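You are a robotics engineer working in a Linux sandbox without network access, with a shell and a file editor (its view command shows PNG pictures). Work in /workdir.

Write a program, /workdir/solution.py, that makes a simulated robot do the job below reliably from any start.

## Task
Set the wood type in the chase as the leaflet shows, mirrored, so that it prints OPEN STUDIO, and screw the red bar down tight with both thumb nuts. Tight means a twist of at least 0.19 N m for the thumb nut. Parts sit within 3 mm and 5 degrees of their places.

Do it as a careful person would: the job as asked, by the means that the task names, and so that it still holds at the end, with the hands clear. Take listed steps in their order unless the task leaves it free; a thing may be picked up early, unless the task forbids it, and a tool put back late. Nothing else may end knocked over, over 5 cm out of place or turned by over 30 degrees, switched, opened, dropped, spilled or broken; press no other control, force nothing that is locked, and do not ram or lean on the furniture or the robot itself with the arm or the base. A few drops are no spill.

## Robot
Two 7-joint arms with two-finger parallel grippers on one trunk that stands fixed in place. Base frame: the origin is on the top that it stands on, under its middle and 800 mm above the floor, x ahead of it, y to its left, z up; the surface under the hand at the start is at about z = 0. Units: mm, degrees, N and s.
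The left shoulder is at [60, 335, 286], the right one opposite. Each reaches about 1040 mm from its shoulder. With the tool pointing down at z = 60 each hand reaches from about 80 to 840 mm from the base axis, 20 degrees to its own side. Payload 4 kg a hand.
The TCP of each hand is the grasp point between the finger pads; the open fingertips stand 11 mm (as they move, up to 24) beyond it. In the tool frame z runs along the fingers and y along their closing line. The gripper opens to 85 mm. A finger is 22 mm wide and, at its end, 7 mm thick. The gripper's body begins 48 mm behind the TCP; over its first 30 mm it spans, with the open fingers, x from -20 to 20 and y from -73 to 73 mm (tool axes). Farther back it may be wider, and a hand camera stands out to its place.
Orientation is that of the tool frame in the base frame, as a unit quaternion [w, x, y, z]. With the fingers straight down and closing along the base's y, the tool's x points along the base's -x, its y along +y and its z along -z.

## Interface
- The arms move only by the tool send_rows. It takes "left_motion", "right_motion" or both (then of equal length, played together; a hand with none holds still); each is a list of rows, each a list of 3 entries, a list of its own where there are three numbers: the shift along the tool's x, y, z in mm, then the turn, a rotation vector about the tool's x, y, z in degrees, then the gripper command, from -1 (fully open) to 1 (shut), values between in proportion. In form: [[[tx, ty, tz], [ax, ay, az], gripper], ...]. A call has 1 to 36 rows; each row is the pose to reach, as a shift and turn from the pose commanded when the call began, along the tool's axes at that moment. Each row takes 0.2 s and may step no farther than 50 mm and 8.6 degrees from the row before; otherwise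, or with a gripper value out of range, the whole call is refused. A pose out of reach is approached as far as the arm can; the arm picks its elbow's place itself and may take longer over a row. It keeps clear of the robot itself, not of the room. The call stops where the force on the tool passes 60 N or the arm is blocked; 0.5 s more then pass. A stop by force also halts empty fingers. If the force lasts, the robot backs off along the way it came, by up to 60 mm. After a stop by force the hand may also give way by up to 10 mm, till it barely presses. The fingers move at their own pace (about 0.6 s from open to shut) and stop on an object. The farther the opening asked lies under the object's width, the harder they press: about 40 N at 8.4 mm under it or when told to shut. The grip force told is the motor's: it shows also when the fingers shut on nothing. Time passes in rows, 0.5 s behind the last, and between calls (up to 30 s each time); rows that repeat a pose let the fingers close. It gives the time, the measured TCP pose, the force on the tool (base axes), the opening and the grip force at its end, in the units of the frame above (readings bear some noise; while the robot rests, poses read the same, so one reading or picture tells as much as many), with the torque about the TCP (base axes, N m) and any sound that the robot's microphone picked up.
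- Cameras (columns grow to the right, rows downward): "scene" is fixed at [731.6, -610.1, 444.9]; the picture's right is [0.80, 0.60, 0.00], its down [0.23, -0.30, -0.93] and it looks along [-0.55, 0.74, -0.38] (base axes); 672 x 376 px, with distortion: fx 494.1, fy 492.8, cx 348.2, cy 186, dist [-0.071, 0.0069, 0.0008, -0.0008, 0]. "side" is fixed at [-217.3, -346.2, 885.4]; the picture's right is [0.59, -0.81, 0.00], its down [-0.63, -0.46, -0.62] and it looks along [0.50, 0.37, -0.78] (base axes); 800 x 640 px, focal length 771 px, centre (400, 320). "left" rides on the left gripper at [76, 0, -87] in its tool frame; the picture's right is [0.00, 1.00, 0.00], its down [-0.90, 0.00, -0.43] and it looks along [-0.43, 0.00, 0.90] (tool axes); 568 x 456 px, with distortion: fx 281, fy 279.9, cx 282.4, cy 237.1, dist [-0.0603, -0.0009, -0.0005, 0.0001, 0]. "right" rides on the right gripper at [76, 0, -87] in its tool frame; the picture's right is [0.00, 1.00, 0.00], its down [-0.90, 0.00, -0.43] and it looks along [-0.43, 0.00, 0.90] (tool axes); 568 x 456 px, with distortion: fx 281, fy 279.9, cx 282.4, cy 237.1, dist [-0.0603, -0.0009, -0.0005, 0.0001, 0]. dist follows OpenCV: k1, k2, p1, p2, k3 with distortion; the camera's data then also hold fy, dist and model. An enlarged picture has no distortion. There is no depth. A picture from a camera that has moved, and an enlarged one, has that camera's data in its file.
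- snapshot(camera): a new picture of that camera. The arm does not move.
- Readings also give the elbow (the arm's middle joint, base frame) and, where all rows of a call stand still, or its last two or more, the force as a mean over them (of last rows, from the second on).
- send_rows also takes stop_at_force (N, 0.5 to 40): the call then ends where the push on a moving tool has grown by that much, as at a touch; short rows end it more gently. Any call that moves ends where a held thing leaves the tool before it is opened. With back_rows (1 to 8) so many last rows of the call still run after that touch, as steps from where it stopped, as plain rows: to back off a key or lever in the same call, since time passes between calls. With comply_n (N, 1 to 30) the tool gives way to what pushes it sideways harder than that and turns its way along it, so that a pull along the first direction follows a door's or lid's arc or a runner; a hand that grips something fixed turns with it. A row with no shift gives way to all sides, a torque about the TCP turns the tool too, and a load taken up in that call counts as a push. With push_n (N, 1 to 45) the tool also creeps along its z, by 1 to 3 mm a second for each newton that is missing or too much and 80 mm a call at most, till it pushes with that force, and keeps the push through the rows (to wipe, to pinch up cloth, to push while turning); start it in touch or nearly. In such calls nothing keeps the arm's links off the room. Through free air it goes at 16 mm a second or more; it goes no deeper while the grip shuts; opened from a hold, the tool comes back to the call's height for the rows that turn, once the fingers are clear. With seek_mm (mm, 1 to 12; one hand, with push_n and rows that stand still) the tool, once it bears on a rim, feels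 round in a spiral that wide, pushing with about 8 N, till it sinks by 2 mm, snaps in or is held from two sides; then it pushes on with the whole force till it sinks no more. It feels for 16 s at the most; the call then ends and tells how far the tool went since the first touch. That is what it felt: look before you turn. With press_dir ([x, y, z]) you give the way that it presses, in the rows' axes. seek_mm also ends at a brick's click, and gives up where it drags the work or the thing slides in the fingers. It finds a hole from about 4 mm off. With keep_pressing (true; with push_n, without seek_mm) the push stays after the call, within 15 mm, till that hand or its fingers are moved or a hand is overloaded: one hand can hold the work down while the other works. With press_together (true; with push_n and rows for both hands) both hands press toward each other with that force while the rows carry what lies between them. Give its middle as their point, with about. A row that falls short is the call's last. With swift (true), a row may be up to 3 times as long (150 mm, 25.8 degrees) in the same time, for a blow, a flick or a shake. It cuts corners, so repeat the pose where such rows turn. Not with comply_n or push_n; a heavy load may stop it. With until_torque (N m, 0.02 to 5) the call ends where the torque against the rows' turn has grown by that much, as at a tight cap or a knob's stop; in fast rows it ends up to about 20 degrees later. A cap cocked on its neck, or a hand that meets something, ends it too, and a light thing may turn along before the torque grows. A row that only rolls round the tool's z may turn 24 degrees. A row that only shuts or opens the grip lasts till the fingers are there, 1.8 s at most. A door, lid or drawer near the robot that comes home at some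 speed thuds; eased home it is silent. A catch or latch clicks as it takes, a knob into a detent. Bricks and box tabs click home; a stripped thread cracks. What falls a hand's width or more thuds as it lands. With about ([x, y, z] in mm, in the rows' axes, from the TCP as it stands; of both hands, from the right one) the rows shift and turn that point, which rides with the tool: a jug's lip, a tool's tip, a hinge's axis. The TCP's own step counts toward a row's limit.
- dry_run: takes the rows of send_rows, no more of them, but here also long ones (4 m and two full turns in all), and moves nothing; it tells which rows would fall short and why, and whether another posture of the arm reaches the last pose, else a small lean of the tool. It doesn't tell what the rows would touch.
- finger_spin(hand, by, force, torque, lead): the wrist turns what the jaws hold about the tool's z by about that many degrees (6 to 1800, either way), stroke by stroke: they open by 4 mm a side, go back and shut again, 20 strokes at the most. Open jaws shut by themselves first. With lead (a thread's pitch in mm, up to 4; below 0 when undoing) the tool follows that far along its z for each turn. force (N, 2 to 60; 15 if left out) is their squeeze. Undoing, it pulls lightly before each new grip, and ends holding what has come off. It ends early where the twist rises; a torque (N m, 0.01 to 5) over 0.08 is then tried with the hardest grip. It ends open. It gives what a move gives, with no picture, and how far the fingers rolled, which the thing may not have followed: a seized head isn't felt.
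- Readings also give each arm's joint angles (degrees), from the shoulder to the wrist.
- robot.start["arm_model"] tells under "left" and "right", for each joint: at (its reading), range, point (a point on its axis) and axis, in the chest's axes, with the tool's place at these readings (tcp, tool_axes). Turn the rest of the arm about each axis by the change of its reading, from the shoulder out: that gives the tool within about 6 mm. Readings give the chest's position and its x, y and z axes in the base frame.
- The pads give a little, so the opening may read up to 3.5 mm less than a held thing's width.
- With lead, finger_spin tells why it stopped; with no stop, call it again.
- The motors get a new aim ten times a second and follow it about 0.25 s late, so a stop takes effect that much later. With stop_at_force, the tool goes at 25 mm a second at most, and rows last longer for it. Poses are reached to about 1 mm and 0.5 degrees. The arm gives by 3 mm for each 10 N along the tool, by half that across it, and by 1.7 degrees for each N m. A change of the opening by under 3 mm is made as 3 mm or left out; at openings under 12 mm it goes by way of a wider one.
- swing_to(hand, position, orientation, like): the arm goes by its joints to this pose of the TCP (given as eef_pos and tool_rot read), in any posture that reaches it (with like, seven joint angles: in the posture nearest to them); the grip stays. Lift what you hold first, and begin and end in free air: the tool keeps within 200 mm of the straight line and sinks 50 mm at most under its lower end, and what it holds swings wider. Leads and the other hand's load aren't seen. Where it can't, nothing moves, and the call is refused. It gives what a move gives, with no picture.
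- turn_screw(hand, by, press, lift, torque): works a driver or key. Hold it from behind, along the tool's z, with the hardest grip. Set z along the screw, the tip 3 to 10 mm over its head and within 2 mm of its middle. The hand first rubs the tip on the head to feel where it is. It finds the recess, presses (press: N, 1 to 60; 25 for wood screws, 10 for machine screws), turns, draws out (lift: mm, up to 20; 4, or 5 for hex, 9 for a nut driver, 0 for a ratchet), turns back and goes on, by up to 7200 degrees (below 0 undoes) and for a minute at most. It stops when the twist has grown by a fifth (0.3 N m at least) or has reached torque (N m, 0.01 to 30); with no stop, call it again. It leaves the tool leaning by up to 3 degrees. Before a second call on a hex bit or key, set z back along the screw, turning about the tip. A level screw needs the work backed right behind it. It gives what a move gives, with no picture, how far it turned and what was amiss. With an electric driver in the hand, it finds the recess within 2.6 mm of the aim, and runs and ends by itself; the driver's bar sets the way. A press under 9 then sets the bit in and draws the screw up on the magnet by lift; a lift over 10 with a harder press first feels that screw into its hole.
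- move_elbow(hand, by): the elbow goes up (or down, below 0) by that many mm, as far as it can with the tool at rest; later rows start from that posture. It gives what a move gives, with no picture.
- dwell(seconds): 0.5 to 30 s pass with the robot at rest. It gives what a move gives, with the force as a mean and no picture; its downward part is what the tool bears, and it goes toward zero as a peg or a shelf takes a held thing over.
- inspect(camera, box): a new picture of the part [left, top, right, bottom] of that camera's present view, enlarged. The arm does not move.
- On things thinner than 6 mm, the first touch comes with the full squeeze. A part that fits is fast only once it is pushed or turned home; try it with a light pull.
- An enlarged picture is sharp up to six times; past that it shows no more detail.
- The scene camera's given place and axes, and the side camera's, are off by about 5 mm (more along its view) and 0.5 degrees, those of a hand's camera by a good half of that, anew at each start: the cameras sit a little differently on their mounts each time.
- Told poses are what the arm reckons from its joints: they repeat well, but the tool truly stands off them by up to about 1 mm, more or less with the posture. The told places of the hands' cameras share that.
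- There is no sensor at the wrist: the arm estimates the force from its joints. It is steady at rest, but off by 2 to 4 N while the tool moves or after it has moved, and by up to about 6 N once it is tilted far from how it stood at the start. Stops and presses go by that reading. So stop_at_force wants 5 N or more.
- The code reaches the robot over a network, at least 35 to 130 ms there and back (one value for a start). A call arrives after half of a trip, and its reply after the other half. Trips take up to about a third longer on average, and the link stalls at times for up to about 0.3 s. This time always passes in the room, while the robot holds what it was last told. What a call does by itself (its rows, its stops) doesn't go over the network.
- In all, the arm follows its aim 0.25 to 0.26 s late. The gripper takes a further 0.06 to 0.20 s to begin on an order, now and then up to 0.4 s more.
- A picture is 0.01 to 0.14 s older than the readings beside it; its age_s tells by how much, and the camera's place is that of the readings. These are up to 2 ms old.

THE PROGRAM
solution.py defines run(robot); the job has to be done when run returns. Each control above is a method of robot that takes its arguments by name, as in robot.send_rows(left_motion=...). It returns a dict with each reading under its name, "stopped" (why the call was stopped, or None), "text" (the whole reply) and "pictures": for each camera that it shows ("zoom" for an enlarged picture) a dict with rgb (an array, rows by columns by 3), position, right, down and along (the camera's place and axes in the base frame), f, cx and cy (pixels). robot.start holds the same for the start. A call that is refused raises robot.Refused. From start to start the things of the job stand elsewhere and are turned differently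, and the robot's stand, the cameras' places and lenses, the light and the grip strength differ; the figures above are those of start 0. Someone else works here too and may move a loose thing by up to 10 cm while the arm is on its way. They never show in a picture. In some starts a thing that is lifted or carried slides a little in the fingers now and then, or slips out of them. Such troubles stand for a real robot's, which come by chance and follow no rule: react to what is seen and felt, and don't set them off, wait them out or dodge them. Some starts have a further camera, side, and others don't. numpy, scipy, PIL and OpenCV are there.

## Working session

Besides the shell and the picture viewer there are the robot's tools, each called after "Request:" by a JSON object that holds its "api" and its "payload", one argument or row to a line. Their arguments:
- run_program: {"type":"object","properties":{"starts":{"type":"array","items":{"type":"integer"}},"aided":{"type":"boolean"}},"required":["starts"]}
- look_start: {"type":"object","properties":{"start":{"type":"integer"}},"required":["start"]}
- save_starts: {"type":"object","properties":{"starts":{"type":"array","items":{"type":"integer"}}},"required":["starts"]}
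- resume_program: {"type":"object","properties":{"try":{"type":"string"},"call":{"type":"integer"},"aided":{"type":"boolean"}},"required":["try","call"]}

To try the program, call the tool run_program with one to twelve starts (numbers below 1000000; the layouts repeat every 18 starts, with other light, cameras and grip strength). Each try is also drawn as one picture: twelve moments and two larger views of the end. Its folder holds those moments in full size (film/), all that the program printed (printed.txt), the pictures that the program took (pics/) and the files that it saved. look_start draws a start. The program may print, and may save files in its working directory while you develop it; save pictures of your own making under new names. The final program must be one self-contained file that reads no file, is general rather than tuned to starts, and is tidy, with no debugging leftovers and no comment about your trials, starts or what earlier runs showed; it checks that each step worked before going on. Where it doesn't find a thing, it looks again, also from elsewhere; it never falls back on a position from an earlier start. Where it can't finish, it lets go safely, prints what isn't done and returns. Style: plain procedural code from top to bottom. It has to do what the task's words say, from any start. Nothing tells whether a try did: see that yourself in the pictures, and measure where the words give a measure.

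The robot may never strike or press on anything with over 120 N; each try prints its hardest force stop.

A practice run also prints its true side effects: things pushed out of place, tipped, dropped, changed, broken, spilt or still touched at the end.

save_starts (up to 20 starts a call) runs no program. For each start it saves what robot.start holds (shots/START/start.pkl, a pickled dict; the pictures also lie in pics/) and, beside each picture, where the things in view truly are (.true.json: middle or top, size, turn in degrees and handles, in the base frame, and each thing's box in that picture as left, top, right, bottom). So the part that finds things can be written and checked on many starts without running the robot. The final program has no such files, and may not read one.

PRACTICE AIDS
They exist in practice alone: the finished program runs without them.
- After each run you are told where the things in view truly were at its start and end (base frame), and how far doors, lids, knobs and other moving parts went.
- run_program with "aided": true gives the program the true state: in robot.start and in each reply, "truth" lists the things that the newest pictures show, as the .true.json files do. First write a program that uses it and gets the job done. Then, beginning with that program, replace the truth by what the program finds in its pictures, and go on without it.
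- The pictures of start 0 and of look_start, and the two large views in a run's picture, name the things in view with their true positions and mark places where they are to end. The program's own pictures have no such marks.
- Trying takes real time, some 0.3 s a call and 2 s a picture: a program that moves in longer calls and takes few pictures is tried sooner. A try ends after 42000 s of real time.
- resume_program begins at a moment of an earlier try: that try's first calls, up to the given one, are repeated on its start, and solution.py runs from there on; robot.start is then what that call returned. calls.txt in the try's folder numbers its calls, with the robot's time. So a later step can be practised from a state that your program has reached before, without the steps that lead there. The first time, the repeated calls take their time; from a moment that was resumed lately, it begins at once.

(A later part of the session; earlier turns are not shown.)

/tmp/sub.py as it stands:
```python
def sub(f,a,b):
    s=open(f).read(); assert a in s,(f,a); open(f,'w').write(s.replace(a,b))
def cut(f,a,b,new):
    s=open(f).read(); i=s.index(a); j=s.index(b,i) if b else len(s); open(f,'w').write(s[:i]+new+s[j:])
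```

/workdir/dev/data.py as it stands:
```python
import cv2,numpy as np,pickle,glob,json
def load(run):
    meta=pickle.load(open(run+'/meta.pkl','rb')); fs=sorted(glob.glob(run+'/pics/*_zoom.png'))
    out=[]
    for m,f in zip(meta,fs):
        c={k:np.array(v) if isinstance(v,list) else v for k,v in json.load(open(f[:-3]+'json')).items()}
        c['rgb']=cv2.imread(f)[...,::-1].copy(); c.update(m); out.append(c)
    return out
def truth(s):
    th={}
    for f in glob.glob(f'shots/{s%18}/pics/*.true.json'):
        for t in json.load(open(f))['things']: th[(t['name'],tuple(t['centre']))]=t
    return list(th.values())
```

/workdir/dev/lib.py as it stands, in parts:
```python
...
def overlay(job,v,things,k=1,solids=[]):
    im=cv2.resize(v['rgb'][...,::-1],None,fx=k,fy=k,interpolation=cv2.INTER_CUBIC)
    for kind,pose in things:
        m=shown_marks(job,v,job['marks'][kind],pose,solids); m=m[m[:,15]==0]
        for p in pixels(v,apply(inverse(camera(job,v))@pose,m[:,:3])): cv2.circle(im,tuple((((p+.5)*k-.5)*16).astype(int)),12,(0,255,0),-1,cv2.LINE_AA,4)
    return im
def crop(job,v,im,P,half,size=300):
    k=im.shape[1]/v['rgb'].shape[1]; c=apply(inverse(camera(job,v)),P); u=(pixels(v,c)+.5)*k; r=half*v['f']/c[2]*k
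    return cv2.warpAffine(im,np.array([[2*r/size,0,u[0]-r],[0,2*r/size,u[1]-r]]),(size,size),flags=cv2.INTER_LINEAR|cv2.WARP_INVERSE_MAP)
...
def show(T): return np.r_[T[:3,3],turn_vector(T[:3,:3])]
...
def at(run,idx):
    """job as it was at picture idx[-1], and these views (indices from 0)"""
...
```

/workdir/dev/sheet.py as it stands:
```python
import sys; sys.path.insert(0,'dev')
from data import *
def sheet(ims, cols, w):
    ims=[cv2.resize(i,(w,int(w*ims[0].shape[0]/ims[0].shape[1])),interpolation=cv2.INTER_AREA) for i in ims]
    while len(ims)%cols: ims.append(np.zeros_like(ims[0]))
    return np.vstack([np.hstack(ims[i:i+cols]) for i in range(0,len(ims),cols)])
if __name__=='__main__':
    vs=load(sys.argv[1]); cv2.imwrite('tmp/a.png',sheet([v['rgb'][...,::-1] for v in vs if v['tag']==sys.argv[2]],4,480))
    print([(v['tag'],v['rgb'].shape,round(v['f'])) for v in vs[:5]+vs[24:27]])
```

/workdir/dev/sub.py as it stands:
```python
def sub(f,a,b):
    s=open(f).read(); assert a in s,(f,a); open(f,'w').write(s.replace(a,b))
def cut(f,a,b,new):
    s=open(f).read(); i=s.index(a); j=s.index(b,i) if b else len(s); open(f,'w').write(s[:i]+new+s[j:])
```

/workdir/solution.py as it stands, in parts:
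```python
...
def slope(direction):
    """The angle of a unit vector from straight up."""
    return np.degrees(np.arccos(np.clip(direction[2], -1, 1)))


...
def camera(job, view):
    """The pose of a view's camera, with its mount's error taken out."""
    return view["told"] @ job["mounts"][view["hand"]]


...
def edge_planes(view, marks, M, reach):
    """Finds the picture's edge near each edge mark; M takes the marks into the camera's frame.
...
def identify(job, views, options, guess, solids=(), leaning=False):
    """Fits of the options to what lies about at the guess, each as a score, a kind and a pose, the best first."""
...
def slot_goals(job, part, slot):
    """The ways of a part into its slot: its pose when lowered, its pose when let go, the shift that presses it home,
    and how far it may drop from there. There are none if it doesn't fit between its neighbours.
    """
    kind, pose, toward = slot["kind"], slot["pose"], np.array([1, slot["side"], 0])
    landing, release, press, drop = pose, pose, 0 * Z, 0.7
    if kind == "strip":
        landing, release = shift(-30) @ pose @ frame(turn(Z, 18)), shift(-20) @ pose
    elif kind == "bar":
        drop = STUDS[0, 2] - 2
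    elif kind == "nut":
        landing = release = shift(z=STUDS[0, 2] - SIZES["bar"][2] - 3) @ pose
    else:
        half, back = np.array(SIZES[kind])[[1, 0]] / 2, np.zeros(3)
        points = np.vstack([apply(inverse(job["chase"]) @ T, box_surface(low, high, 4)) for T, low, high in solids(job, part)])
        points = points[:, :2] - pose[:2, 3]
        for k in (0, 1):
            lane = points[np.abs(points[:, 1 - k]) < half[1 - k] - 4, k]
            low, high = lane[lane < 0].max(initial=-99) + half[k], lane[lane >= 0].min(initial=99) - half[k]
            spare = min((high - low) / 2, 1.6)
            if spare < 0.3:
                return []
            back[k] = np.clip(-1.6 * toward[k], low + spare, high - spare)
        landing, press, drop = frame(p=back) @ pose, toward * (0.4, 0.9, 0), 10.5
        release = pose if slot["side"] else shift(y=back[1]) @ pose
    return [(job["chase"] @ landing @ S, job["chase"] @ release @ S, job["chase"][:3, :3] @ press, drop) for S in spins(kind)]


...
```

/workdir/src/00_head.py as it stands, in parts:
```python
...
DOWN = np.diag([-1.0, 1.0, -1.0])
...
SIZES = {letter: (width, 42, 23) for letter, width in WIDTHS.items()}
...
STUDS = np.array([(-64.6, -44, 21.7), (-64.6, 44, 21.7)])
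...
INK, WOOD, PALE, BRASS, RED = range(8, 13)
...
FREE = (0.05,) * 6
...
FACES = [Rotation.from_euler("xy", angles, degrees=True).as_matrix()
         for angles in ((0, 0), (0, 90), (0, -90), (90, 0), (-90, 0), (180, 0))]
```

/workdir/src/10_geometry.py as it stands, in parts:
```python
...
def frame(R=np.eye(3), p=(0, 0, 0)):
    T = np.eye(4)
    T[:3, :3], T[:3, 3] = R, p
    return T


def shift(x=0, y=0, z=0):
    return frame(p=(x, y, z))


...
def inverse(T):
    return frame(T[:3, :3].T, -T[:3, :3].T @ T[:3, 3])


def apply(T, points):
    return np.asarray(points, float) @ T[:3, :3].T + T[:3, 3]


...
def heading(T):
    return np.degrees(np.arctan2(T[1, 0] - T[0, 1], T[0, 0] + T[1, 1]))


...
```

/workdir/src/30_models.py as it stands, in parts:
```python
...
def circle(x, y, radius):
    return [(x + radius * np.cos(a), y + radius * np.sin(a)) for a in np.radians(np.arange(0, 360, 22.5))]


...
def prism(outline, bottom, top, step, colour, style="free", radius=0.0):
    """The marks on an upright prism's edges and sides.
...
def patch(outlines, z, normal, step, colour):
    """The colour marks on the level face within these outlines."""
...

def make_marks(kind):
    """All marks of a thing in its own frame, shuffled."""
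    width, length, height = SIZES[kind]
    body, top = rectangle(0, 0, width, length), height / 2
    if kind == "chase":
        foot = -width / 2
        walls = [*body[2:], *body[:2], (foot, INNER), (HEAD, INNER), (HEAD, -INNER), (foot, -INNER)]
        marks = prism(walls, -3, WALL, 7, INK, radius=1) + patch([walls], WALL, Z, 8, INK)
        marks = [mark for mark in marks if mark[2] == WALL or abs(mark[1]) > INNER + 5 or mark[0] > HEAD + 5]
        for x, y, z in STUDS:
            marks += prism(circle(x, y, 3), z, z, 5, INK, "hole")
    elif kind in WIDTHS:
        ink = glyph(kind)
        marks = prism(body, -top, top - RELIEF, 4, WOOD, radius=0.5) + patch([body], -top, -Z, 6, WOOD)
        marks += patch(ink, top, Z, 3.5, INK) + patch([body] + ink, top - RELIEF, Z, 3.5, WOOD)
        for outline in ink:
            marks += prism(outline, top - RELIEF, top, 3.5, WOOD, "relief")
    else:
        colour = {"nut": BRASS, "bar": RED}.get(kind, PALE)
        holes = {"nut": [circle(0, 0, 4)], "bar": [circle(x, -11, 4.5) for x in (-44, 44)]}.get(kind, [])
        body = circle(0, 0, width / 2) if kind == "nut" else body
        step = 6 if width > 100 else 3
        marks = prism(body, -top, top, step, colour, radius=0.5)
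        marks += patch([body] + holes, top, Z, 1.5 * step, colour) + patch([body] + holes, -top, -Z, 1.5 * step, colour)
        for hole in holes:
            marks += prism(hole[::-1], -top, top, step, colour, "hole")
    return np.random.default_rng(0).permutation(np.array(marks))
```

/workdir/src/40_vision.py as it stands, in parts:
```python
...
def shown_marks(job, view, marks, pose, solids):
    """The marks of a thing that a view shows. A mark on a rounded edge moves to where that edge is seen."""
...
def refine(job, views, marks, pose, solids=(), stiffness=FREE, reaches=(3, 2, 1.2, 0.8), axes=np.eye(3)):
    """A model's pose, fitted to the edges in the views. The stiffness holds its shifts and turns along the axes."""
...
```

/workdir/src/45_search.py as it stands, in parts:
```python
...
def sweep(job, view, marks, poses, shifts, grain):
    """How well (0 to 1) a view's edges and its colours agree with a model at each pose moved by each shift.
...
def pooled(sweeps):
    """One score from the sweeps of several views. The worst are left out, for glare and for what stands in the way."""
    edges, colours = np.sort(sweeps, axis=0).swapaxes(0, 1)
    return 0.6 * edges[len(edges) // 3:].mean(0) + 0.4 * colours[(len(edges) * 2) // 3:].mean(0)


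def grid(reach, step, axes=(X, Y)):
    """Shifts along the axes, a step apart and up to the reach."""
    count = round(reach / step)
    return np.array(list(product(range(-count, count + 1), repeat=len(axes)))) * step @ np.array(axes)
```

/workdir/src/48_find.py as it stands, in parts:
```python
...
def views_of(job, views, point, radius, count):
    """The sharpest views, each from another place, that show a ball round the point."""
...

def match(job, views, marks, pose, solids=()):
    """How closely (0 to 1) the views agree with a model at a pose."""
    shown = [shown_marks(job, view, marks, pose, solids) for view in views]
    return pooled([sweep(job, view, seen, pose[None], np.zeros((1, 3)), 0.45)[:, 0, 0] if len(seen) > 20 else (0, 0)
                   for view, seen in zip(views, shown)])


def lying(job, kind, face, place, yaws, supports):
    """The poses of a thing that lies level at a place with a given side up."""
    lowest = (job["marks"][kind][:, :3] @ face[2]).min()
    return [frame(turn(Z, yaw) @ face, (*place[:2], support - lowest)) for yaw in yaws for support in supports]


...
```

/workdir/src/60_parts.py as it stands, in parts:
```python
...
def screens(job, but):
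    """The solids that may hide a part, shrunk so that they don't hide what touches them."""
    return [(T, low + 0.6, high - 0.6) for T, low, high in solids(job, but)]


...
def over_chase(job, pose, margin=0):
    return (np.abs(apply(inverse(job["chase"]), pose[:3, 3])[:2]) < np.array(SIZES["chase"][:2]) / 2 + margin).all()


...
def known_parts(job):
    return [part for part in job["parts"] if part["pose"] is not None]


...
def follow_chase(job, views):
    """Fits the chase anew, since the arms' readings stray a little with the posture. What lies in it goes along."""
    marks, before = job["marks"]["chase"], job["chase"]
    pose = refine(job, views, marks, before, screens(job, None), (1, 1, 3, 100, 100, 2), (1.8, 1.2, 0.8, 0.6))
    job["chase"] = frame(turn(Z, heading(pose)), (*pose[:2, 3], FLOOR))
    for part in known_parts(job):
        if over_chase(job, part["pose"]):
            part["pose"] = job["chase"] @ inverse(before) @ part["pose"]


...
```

View /tmp/a.png

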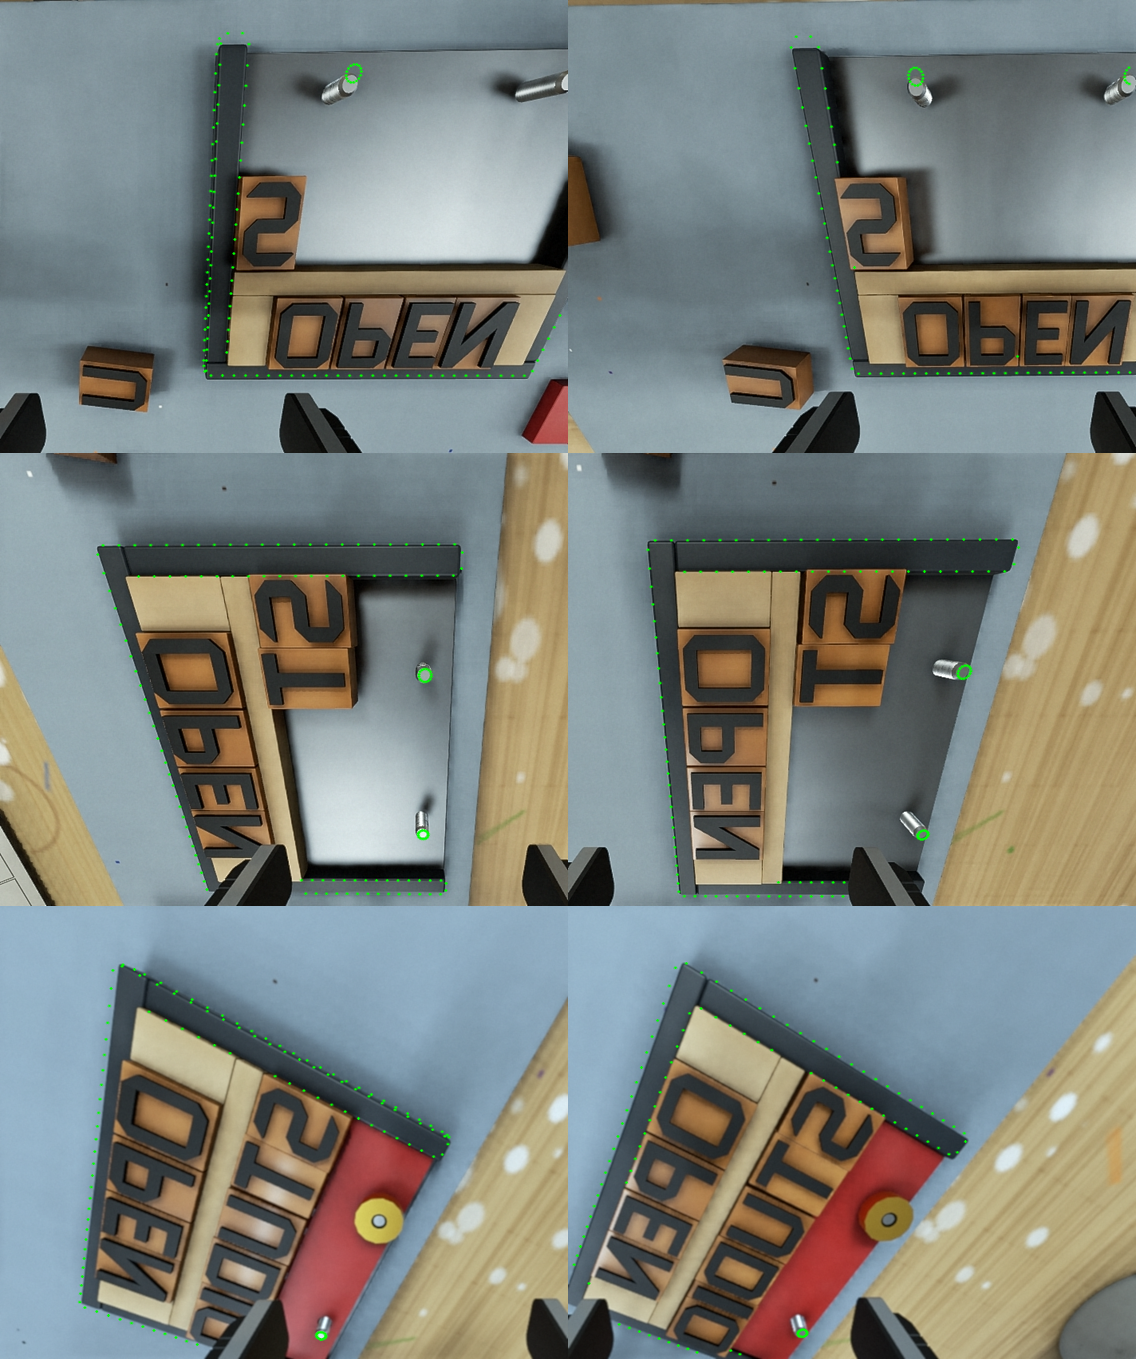

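```bash
cd /workdir && python3 - <<'E'
exec(open('/workdir/dev/sub.py').read())
cut('src/48_find.py','def match(job','def lying','''def closeness(job, views, marks, poses, solids, grain):
    """How closely (0 to 1) the views agree with what they show of a model, at each of some poses near the first."""
    shown = [shown_marks(job, view, marks, poses[0], solids) for view in views]
    return pooled([sweep(job, view, seen, np.array(poses), np.zeros((1, 3)), grain)[..., 0] if len(seen) > 20
                   else np.zeros((2, len(poses))) for view, seen in zip(views, shown)])


def match(job, views, marks, pose, solids=()):
    return closeness(job, views, marks, [pose], solids, 0.45)[0]


def refit(job, views, marks, pose, solids, stiffness):
    """A model's pose fitted anew, where it may have shifted by a few millimetres."""
    poses = [frame(p=offset) @ pose for offset in sorted(grid(5, 1), key=norm)]
    pose = poses[closeness(job, views, marks, poses, solids, 0.7).argmax()]
    return refine(job, views, marks, pose, solids, stiffness, (1.5, 1.2, 0.8, 0.6))


''')
sub('src/60_parts.py','''    pose = refine(job, views, marks, before, screens(job, None), (1, 1, 3, 100, 100, 2), (1.8, 1.2, 0.8, 0.6))
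''','''    pose = refit(job, views, marks, before, screens(job, None), (0.3, 0.3, 1, 100, 100, 1))
''')
E
cat > /tmp/d.py <<'E'
exec(open('/workdir/dev/lib.py').read())
run='runs/017_start7'; meta=pickle.load(open(run+'/meta.pkl','rb')); i=57
while i<204:
    m=meta[i]; idx=[i] if m['held'] else [i,i+1]
    if not m['held'] and not 95<norm(meta[i+1]['tool'][:3,3]-m['tool'][:3,3])<105: i+=1; continue
    i+=len(idx)
    p=apply(m['tool'],(55,0,95))
    if abs(p[0]-305)>110 or abs(p[1]-50)>140: continue
    job,vs=at(run,idx); job['chase']=shift(304.7,51,12)
    d=inverse(meta[idx[-1]]['chase']); 
    for q in known_parts(job):
        if over_chase(job,q['pose']): q['pose']=job['chase']@d@q['pose']
    if m['held']:
        half=np.array(SIZES[m['held']['kind']])/2+1; vs[0]['solids'].append((m['tool']@m['held']['pose'],-half,half))
    mk=job['marks']['chase']; t=time.time()
    pose=refit(job,vs,mk,job['chase'],screens(job,None),(0.3,0.3,1,100,100,1))
    print(idx[0],len(idx),m['hand'][0],'%4.0f'%heading(m['tool']@frame(DOWN)),show(inverse(job['chase'])@pose)[[0,1,2,5]],'%.2f'%match(job,vs,mk,pose,screens(job,None)),'was',show(inverse(job['chase'])@meta[i]['chase'])[[0,1,5]])
E
python3 /tmp/d.py | sort -k3,3 -k4,4n
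```

```text
74 1 l  -91 [ 0.6  -0.84 -0.05  0.03] 0.70 was [-0.75 -0.77 -0.13]
75 2 l  -90 [ 0.25 -0.95 -0.13 -0.05] 0.74 was [ 0.13 -0.86 -0.11]
111 1 l   -0 [ 1.78  1.01 -0.18  0.22] 0.88 was [-1.2   0.24 -0.41]
112 2 l   -0 [ 1.54  1.02 -0.49 -0.14] 0.73 was [-1.2   0.79 -0.35]
114 2 l   -0 [ 1.44  0.55 -0.56 -0.23] 0.86 was [-1.07  0.51 -0.3 ]
116 2 l   -0 [ 1.04  0.95  0.   -0.05] 0.92 was [-0.52  0.94 -0.23]
202 2 l   80 [ 0.56  1.43 -0.35 -0.26] 0.86 was [-0.14  1.06 -0.6 ]
199 1 l   89 [ 0.88  0.7  -0.05 -0.46] 0.68 was [-1.06  0.6  -0.45]
121 1 l   90 [ 0.59  0.25 -0.3  -0.03] 0.74 was [ 0.3   0.76 -0.07]
122 2 l   90 [ 0.89  0.39 -1.14 -0.07] 0.53 was [ 0.64  0.63 -0.1 ]
124 2 l   90 [ 0.65  0.42 -0.07 -0.1 ] 0.76 was [ 0.6   0.81 -0.08]
126 2 l   90 [ 0.7   0.26 -0.58 -0.04] 0.82 was [0.5  0.06 0.01]
132 2 l   90 [ 0.62  0.57 -0.19 -0.07] 0.85 was [ 0.57  0.38 -0.04]
137 1 l   90 [ 0.38  0.07 -0.14 -0.08] 0.64 was [ 0.39  0.12 -0.01]
138 2 l   90 [ 0.85  0.23 -0.43 -0.19] 0.80 was [ 0.76  0.08 -0.16]
146 2 l   90 [ 0.39  0.53 -0.09 -0.11] 0.84 was [ 0.25  0.45 -0.19]
148 2 l   90 [ 0.56  0.22 -0.35 -0.12] 0.86 was [ 0.42  0.13 -0.18]
150 2 l   90 [ 0.92  0.2  -0.84 -0.15] 0.50 was [ 0.69 -0.21 -0.19]
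152 2 l   90 [ 0.97  0.64 -0.95 -0.1 ] 0.50 was [ 0.76  0.71 -0.16]
163 1 l   90 [ 0.16  1.2  -0.09  0.05] 0.82 was [ 0.01  0.44 -0.05]
164 1 l   90 [ 0.11  1.26 -0.02  0.03] 0.85 was [0.07 0.42 0.  ]
165 2 l   90 [ 0.89  0.49 -0.47 -0.04] 0.87 was [ 0.63  0.28 -0.07]
167 2 l   90 [ 0.55  1.01 -0.3  -0.06] 0.80 was [ 0.52  0.97 -0.13]
169 2 l   90 [ 0.89  0.58 -1.06 -0.11] 0.52 was [ 0.68  0.19 -0.08]
60 1 r -180 [-1.63 -0.79 -0.   -0.33] 0.77 was [-0.15 -0.91 -0.09]
61 2 r -180 [-0.49 -0.89 -0.32 -0.21] 0.73 was [-0.46 -0.91 -0.23]
63 2 r -180 [-1.65 -0.79 -0.23 -0.29] 0.71 was [-0.95 -0.81 -0.4 ]
69 2 r  -91 [-0.81 -0.59 -0.18 -0.24] 0.76 was [-0.91 -0.56 -0.28]
87 2 r  -91 [-0.34 -0.75 -0.68 -0.2 ] 0.85 was [-0.78 -1.03 -0.09]
131 1 r  -90 [-0.85 -0.77 -0.18 -0.19] 0.60 was [ 0.37 -0.19  0.13]
143 1 r  -90 [-0.65 -0.48 -0.19 -0.19] 0.39 was [ 0.38  0.06 -0.17]
144 2 r  -90 [-0.21 -1.08 -0.63 -0.26] 0.72 was [-0.44  0.33 -0.13]
157 1 r  -90 [-0.44 -0.02 -0.04 -0.22] 0.48 was [ 0.64  0.56 -0.14]
158 2 r  -90 [-0.13 -0.7  -0.53 -0.27] 0.78 was [-0.29  0.36 -0.15]
68 1 r  -90 [-1.09 -0.69 -0.02 -0.06] 0.80 was [-0.97 -0.92 -0.35]
80 1 r  -90 [-0.68 -0.87 -0.06 -0.08] 0.67 was [-0.38 -0.85 -0.07]
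81 2 r  -90 [-0.66 -0.44 -0.66  0.03] 0.37 was [-0.74 -0.84 -0.08]
86 1 r  -90 [-0.62  0.9  -0.07 -0.05] 0.77 was [-0.99 -0.86 -0.08]
92 1 r  -90 [-0.62  0.26 -0.07 -0.08] 0.72 was [-0.66 -0.99 -0.1 ]
93 2 r  -90 [-1.    0.36  0.14 -0.22] 0.74 was [-0.83  0.1  -0.26]
95 2 r  -90 [-0.01  0.74 -0.32 -0.01] 0.92 was [-0.83  0.1  -0.26]
99 2 r  -90 [-0.39 -0.59 -0.54 -0.24] 0.64 was [-0.75 -0.1  -0.31]
180 2 r  -75 [-0.1  -0.23 -0.12 -0.18] 0.92 was [ 0.29 -0.19  0.01]
98 1 r  -72 [-0.53 -0.86 -0.46 -0.34] 0.71 was [-0.85  0.2  -0.33]
183 1 r  -60 [-0.77 -0.66 -0.14  0.06] 0.72 was [ 0.14 -0.41 -0.05]
178 1 r  -30 [ 0.08 -0.26 -0.09  0.1 ] 0.84 was [ 0.29 -0.19  0.01]
184 2 r   14 [-0.24  0.01 -0.58 -0.36] 0.82 was [ 0.32 -0.05 -0.23]
190 2 r  117 [-1.56  0.63 -0.3  -0.46] 0.75 was [-0.27  0.12 -0.07]
192 2 r  117 [-1.38  0.63 -0.22 -0.35] 0.75 was [-1.24  0.61 -0.4 ]
187 2 r  143 [-0.12 -0.23 -0.2  -0.14] 0.77 was [ 0.19 -0.22 -0.16]
101 2 r  180 [-0.56 -0.75 -0.41 -0.72] 0.69 was [-1.13 -0.43 -0.29]
```

```bash
cd /workdir && cat > /tmp/d2.py <<'E'
exec(open('/workdir/dev/lib.py').read())
run='runs/017_start7'; meta=pickle.load(open(run+'/meta.pkl','rb')); ims=[]
for idx in eval(sys.argv[1]):
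    job,vs=at(run,idx); m=meta[idx[0]]
    if m['held']:
        half=np.array(SIZES[m['held']['kind']])/2+1; vs[0]['solids'].append((m['tool']@m['held']['pose'],-half,half))
    mk=job['marks']['chase']
    pose=refit(job,vs,mk,job['chase'],screens(job,None),(0.3,0.3,1,100,100,1)); print(idx,show(pose),[match(job,[v],mk,pose,screens(job,None)) for v in vs])
    for v in vs: ims.append(overlay(job,v,[('chase',pose)],1.3,screens(job,None)))
cv2.imwrite('/tmp/a.png',sheet(ims,2,738))
E
python3 /tmp/d2.py "[[81,82],[80],[86],[143],[92]]"
```

```text
[81, 82] [303.96  50.57  11.57   0.    -0.    -0.07] [np.float32(0.6901282), np.float32(0.54955846)]
[80] [304.03  50.18  11.95   0.    -0.    -0.05] [np.float32(0.72550005)]
[86] [303.92  51.93  11.93   0.    -0.    -0.01] [np.float32(0.7903718)]
[143] [304.03  50.29  11.85   0.     0.    -0.23] [np.float32(0.7313118)]
[92] [304.09  51.22  11.92  -0.    -0.    -0.11] [np.float32(0.77018154)]
```

View /tmp/a.png

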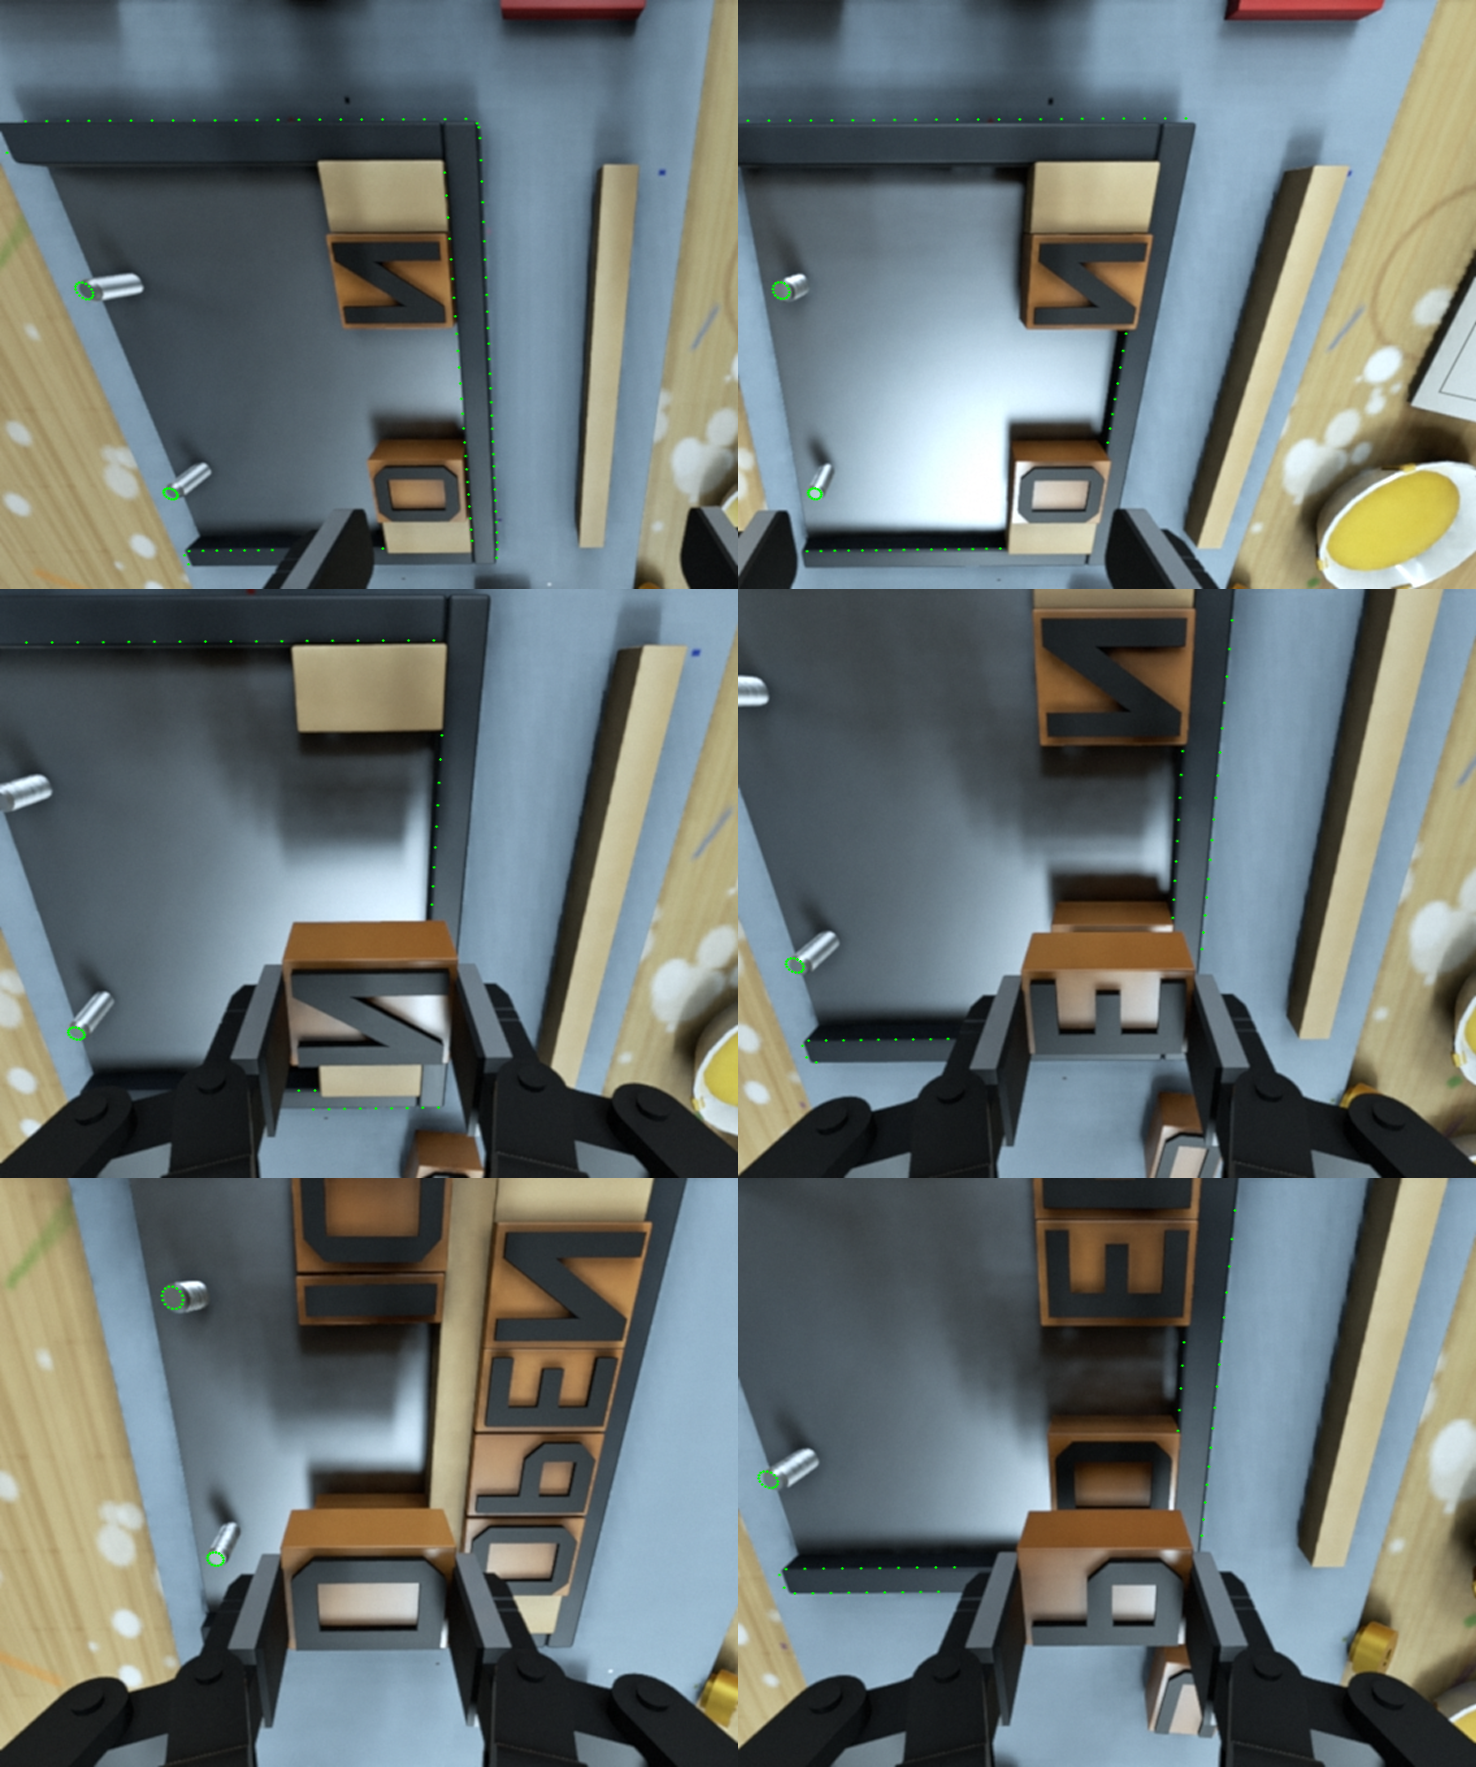

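```bash
cd /workdir && cat > /tmp/d2.py <<'E'
exec(open('/workdir/dev/lib.py').read())
run='runs/017_start7'; meta=pickle.load(open(run+'/meta.pkl','rb')); ims=[]
for i in (178,183,199):
    job,vs=at(run,[i]); m=meta[i]; v=vs[0]; P=m['tool']@m['held']['pose']
    ims.append(crop(job,v,v['rgb'][...,::-1],P[:3,3],24,380)); ims.append(crop(job,v,overlay(job,v,[('nut',P)],3),P[:3,3],24,380))
    S=apply(job['chase'],STUDS[int(i==199)]); ims.append(crop(job,v,overlay(job,v,[('chase',job['chase'])],3),S,24,380))
for i in (175,186,188):
    job,vs=at(run,[i]); v=vs[0]; P=min((p['pose'] for p in known_parts(job) if p['kind']=='nut'),key=lambda P:norm(P[:3,3]-v['tool'][:3,3]))
    ims.append(crop(job,v,v['rgb'][...,::-1],P[:3,3],24,380))
cv2.imwrite('/tmp/a.png',sheet(ims,3,380))
E
python3 /tmp/d2.py
```

```text
(no output)
```

View /tmp/a.png

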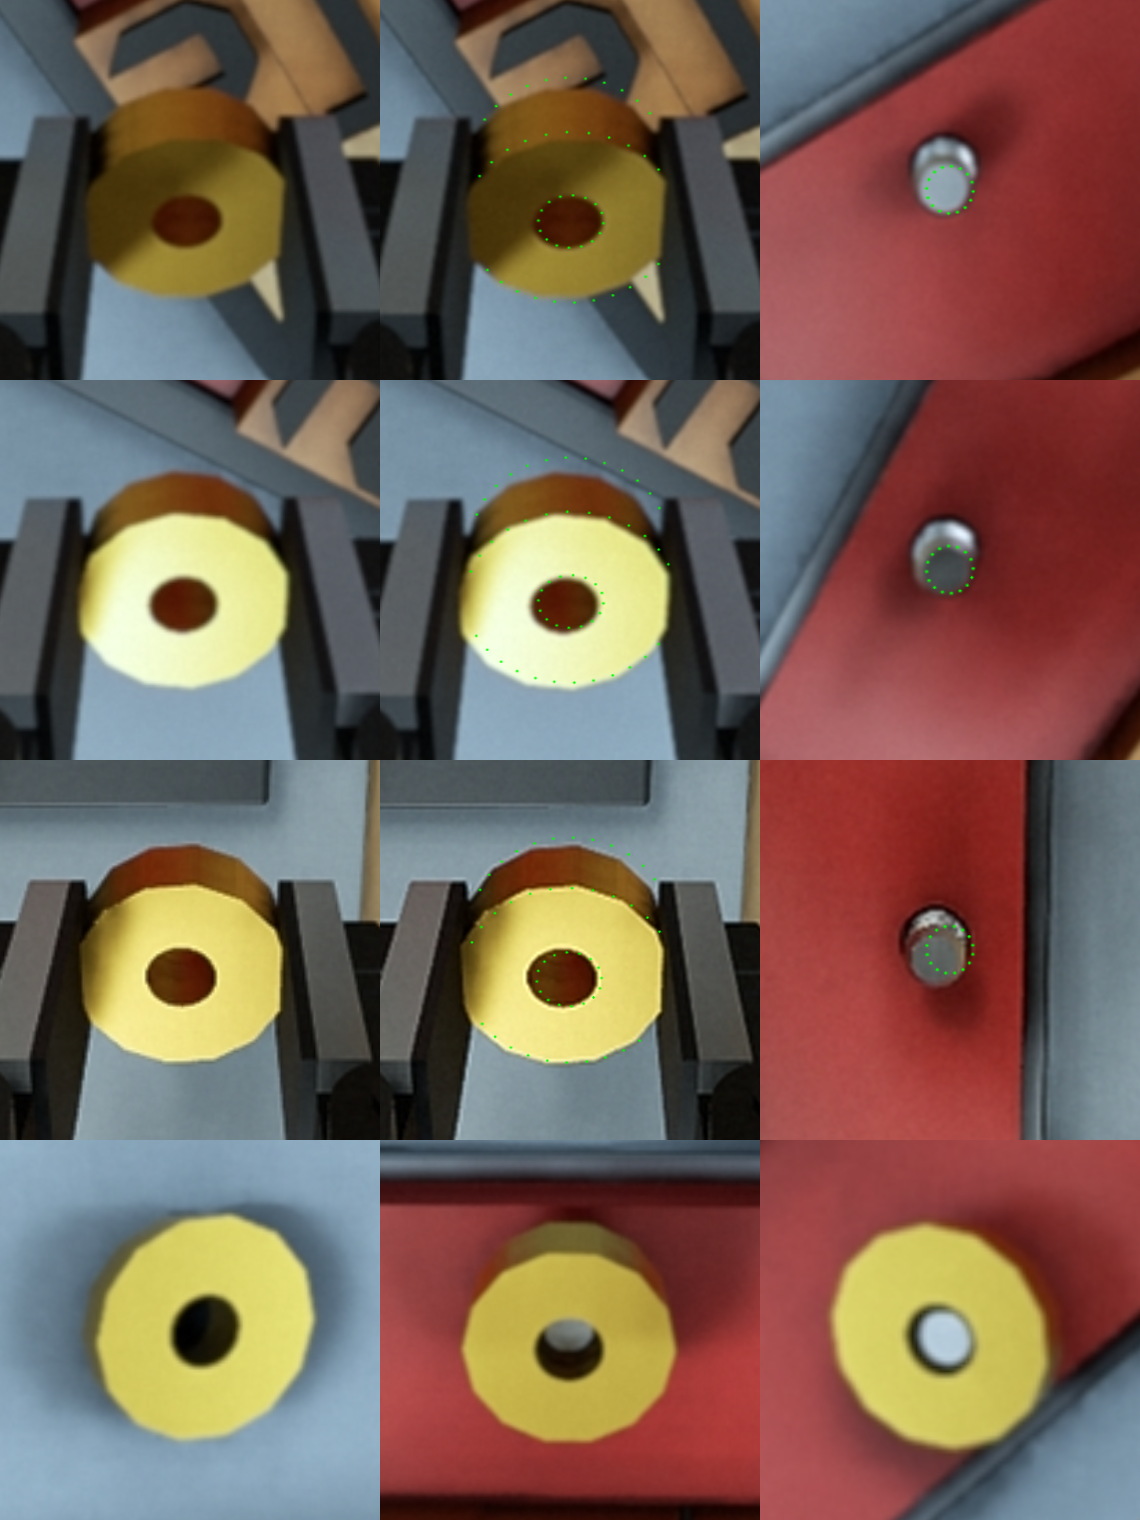

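```bash
cd /workdir && cat > /tmp/d2.py <<'E'
exec(open('/workdir/dev/lib.py').read())
run='runs/017_start7'; meta=pickle.load(open(run+'/meta.pkl','rb')); ims=[]
for i in (171,172,173):
    job,vs=at(run,[i]); v=vs[0]; ims.append(crop(job,v,v['rgb'][...,::-1],np.array([472,-91.3,10.5]),22,300))
job,vs=at(run,list(range(204,236)))
for v in views_of(job,vs,np.array([200,112,13.]),20,5): ims.append(crop(job,v,v['rgb'][...,::-1],np.array([200,112,13.]),22,300))
job,vs=at(run,list(range(0,48))); job['mounts']=meta[100]['mounts']
for v in views_of(job,vs,np.array([472,-91.3,10.5]),20,4): ims.append(crop(job,v,v['rgb'][...,::-1],np.array([472,-91.3,10.5]),22,300))
cv2.imwrite('/tmp/a.png',sheet(ims,4,300))
print([t for t in truth(7) if 'nut' in t['name']])
E
python3 /tmp/d2.py
```

```text
[{'name': 'thumb nut', 'centre': [423.0, 438.0, 7.0], 'size': [26.0, 26.0, 13.0], 'yaw': -70.0, 'tilt': 0, 'foot_top_z': [0.0, 13.0], 'box': [462, 145, 484, 164]}, {'name': 'thumb nut', 'centre': [473.0, -91.0, 11.0], 'size': [26.0, 26.0, 13.0], 'yaw': -21.0, 'tilt': 43, 'foot_top_z': [-5.0, 27.0], 'box': [113, 181, 133, 196]}]
```

View /tmp/a.png

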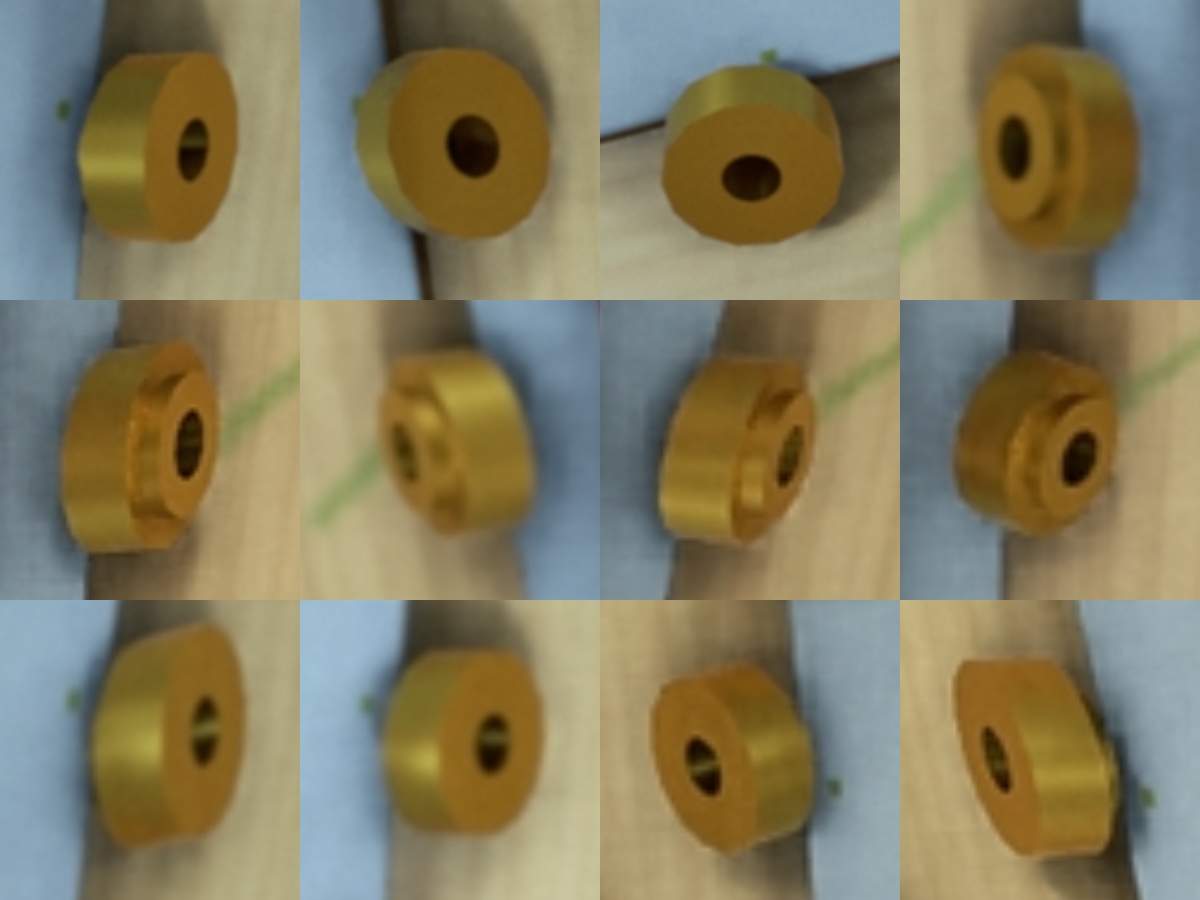

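```bash
cd /workdir && ls -l --time-style=full-iso runs/017_start7/solution.py runs/017_start7/film.png runs/017_start7/pics/000_left.png | cut -c30-; python3 - <<'E'
exec(open('/workdir/dev/sub.py').read())
sub('src/30_models.py','''    else:
        colour = {"nut": BRASS, "bar": RED}.get(kind, PALE)
        holes = {"nut": [circle(0, 0, 4)], "bar": [circle(x, -11, 4.5) for x in (-44, 44)]}.get(kind, [])
        body = circle(0, 0, width / 2) if kind == "nut" else body
        step = 6 if width > 100 else 3
''','''    elif kind == "nut":
        wheel, collar, hole = (circle(0, 0, radius) for radius in NUT[:3])
        marks = prism(wheel, NUT[3] - top, top, 3, BRASS) + patch([wheel, hole], top, Z, 3.5, BRASS)
        marks += prism(hole[::-1], -top, top, 3, BRASS, "hole")
        under = prism(collar, top - NUT[3], top, 3, BRASS, "relief") + patch([collar, hole], top, Z, 3.5, BRASS)
        marks += list(moved_marks(np.array(under + patch([wheel, collar], top - NUT[3], Z, 3.5, BRASS)), frame(FACES[5])))
    else:
        colour, holes = (RED, [circle(x, -11, 4.5) for x in (-44, 44)]) if kind == "bar" else (PALE, [])
        step = 6 if width > 100 else 3
''')
sub('src/30_models.py','def make_marks(kind):','''def moved_marks(marks, T):
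    return np.c_[apply(T, marks[:, :3]), (marks[:, 3:12].reshape(-1, 3, 3) @ T[:3, :3].T).reshape(-1, 9), marks[:, 12:]]


def make_marks(kind):''')
sub('src/00_head.py','STUDS = ','NUT = [13, 9, 4.3, 3]\nSTUDS = ')
E
cat > /tmp/d2.py <<'E'
exec(open('/workdir/dev/lib.py').read())
run='runs/017_start7'; meta=pickle.load(open(run+'/meta.pkl','rb'))
sets=[]
job,vs=at(run,[171,172,173]); sets.append((vs,np.array([472,-91.3,10.5])))
job,vs=at(run,list(range(204,236))); sets.append((views_of(job,vs,np.array([200,112,13.]),20,5),np.array([200,112,13.])))
job,vs=at(run,[196,197,198]); sets.append((vs,np.array([423,438.6,6.5])))
job,vs=at(run,[180,181,182]); sets.append((vs,np.array([420,1,15.5])))
poses=[]
for vs,p in sets:
    f=identify(job,vs,[('nut',FACES[k]) for k in (0,3,5)],frame(p=p),leaning=True); print([(round(s,2),round(slope(P[:3,2]))) for s,_,P in f[:6]],f[0][2][:3,3]); poses.append(f[0][2])
def cost():
    mk=make_marks('nut'); out=[]
    for (vs,_),P in zip(sets,poses):
        P=refine(job,vs,mk,P,(),FREE,(1,0.8,0.6)); r=[]
        for v in vs:
            C=camera(job,v); pts,n=edge_planes(v,shown_marks(job,v,mk,P,()),inverse(C)@P,1); r+=list((apply(inverse(C)@P,pts)*n).sum(1))
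        out.append(np.mean(np.minimum(np.abs(r),0.6)))
    return np.array(out)
for k,vals in ((0,(12.7,12.85,13,13.15)),(3,(2,2.5,3,3.5,4)),(1,(8,8.5,9,9.5,10)),(2,(3.9,4.1,4.3,4.5))):
    best=[]
    for x in vals: NUT[k]=x; c=cost(); best.append(c.mean()); print(k,x,np.round(c*100,1))
    NUT[k]=vals[np.argmin(best)]
print(NUT)
E
python3 /tmp/d2.py
```

```text
450 1970-01-01 00:00:00.000000000 +0000 runs/017_start7/film.png
444 1970-01-01 00:00:00.000000000 +0000 runs/017_start7/pics/000_left.png
727 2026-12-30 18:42:34.755552365 +0000 runs/017_start7/solution.py
[(np.float32(0.84), 44), (np.float32(0.83), 44), (np.float32(0.82), 44), (np.float32(0.81), 44), (np.float32(0.69), 0), (np.float32(0.69), 0)] [472.27 -90.92  10.69]
[(np.float32(0.73), 135), (np.float32(0.71), 135), (np.float32(0.71), 135), (np.float32(0.7), 45), (np.float32(0.7), 45), (np.float32(0.69), 46)] [200.33 112.15  13.12]
[(np.float32(0.83), 0), (np.float32(0.83), 1), (np.float32(0.82), 1), (np.float32(0.82), 1), (np.float32(0.82), 0), (np.float32(0.82), 0)] [423.22 439.22   6.3 ]
[(np.float32(0.81), 4), (np.float32(0.81), 0), (np.float32(0.81), 0), (np.float32(0.81), 0), (np.float32(0.81), 2), (np.float32(0.8), 0)] [420.94   4.98  15.01]
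0 12.7 [19.3 31.4 24.1 31.8]
0 12.85 [17.3 31.7 17.3 26.9]
0 13 [16.8 33.1 14.4 25.7]
0 13.15 [19.9 33.5 20.3 27.6]
3 2 [22.6 39.9 16.1 27.2]
3 2.5 [19.9 35.7 14.8 26.1]
3 3 [16.8 33.1 14.4 25.7]
3 3.5 [17.5 33.  14.5 25.8]
3 4 [18.5 35.8 15.4 26.1]
1 8 [18.4 34.6 13.6 24.5]
1 8.5 [18.  33.2 13.5 25.2]
1 9 [16.8 33.1 14.4 25.7]
1 9.5 [17.1 33.3 15.3 26.1]
1 10 [18.2 34.8 14.8 26.3]
2 3.9 [19.4 33.2 16.  22.3]
2 4.1 [17.4 33.1 11.9 22.3]
2 4.3 [18.  33.2 13.5 25.2]
2 4.5 [21.  33.8 18.2 27.5]
[13, 8.5, 4.1, 3]
```

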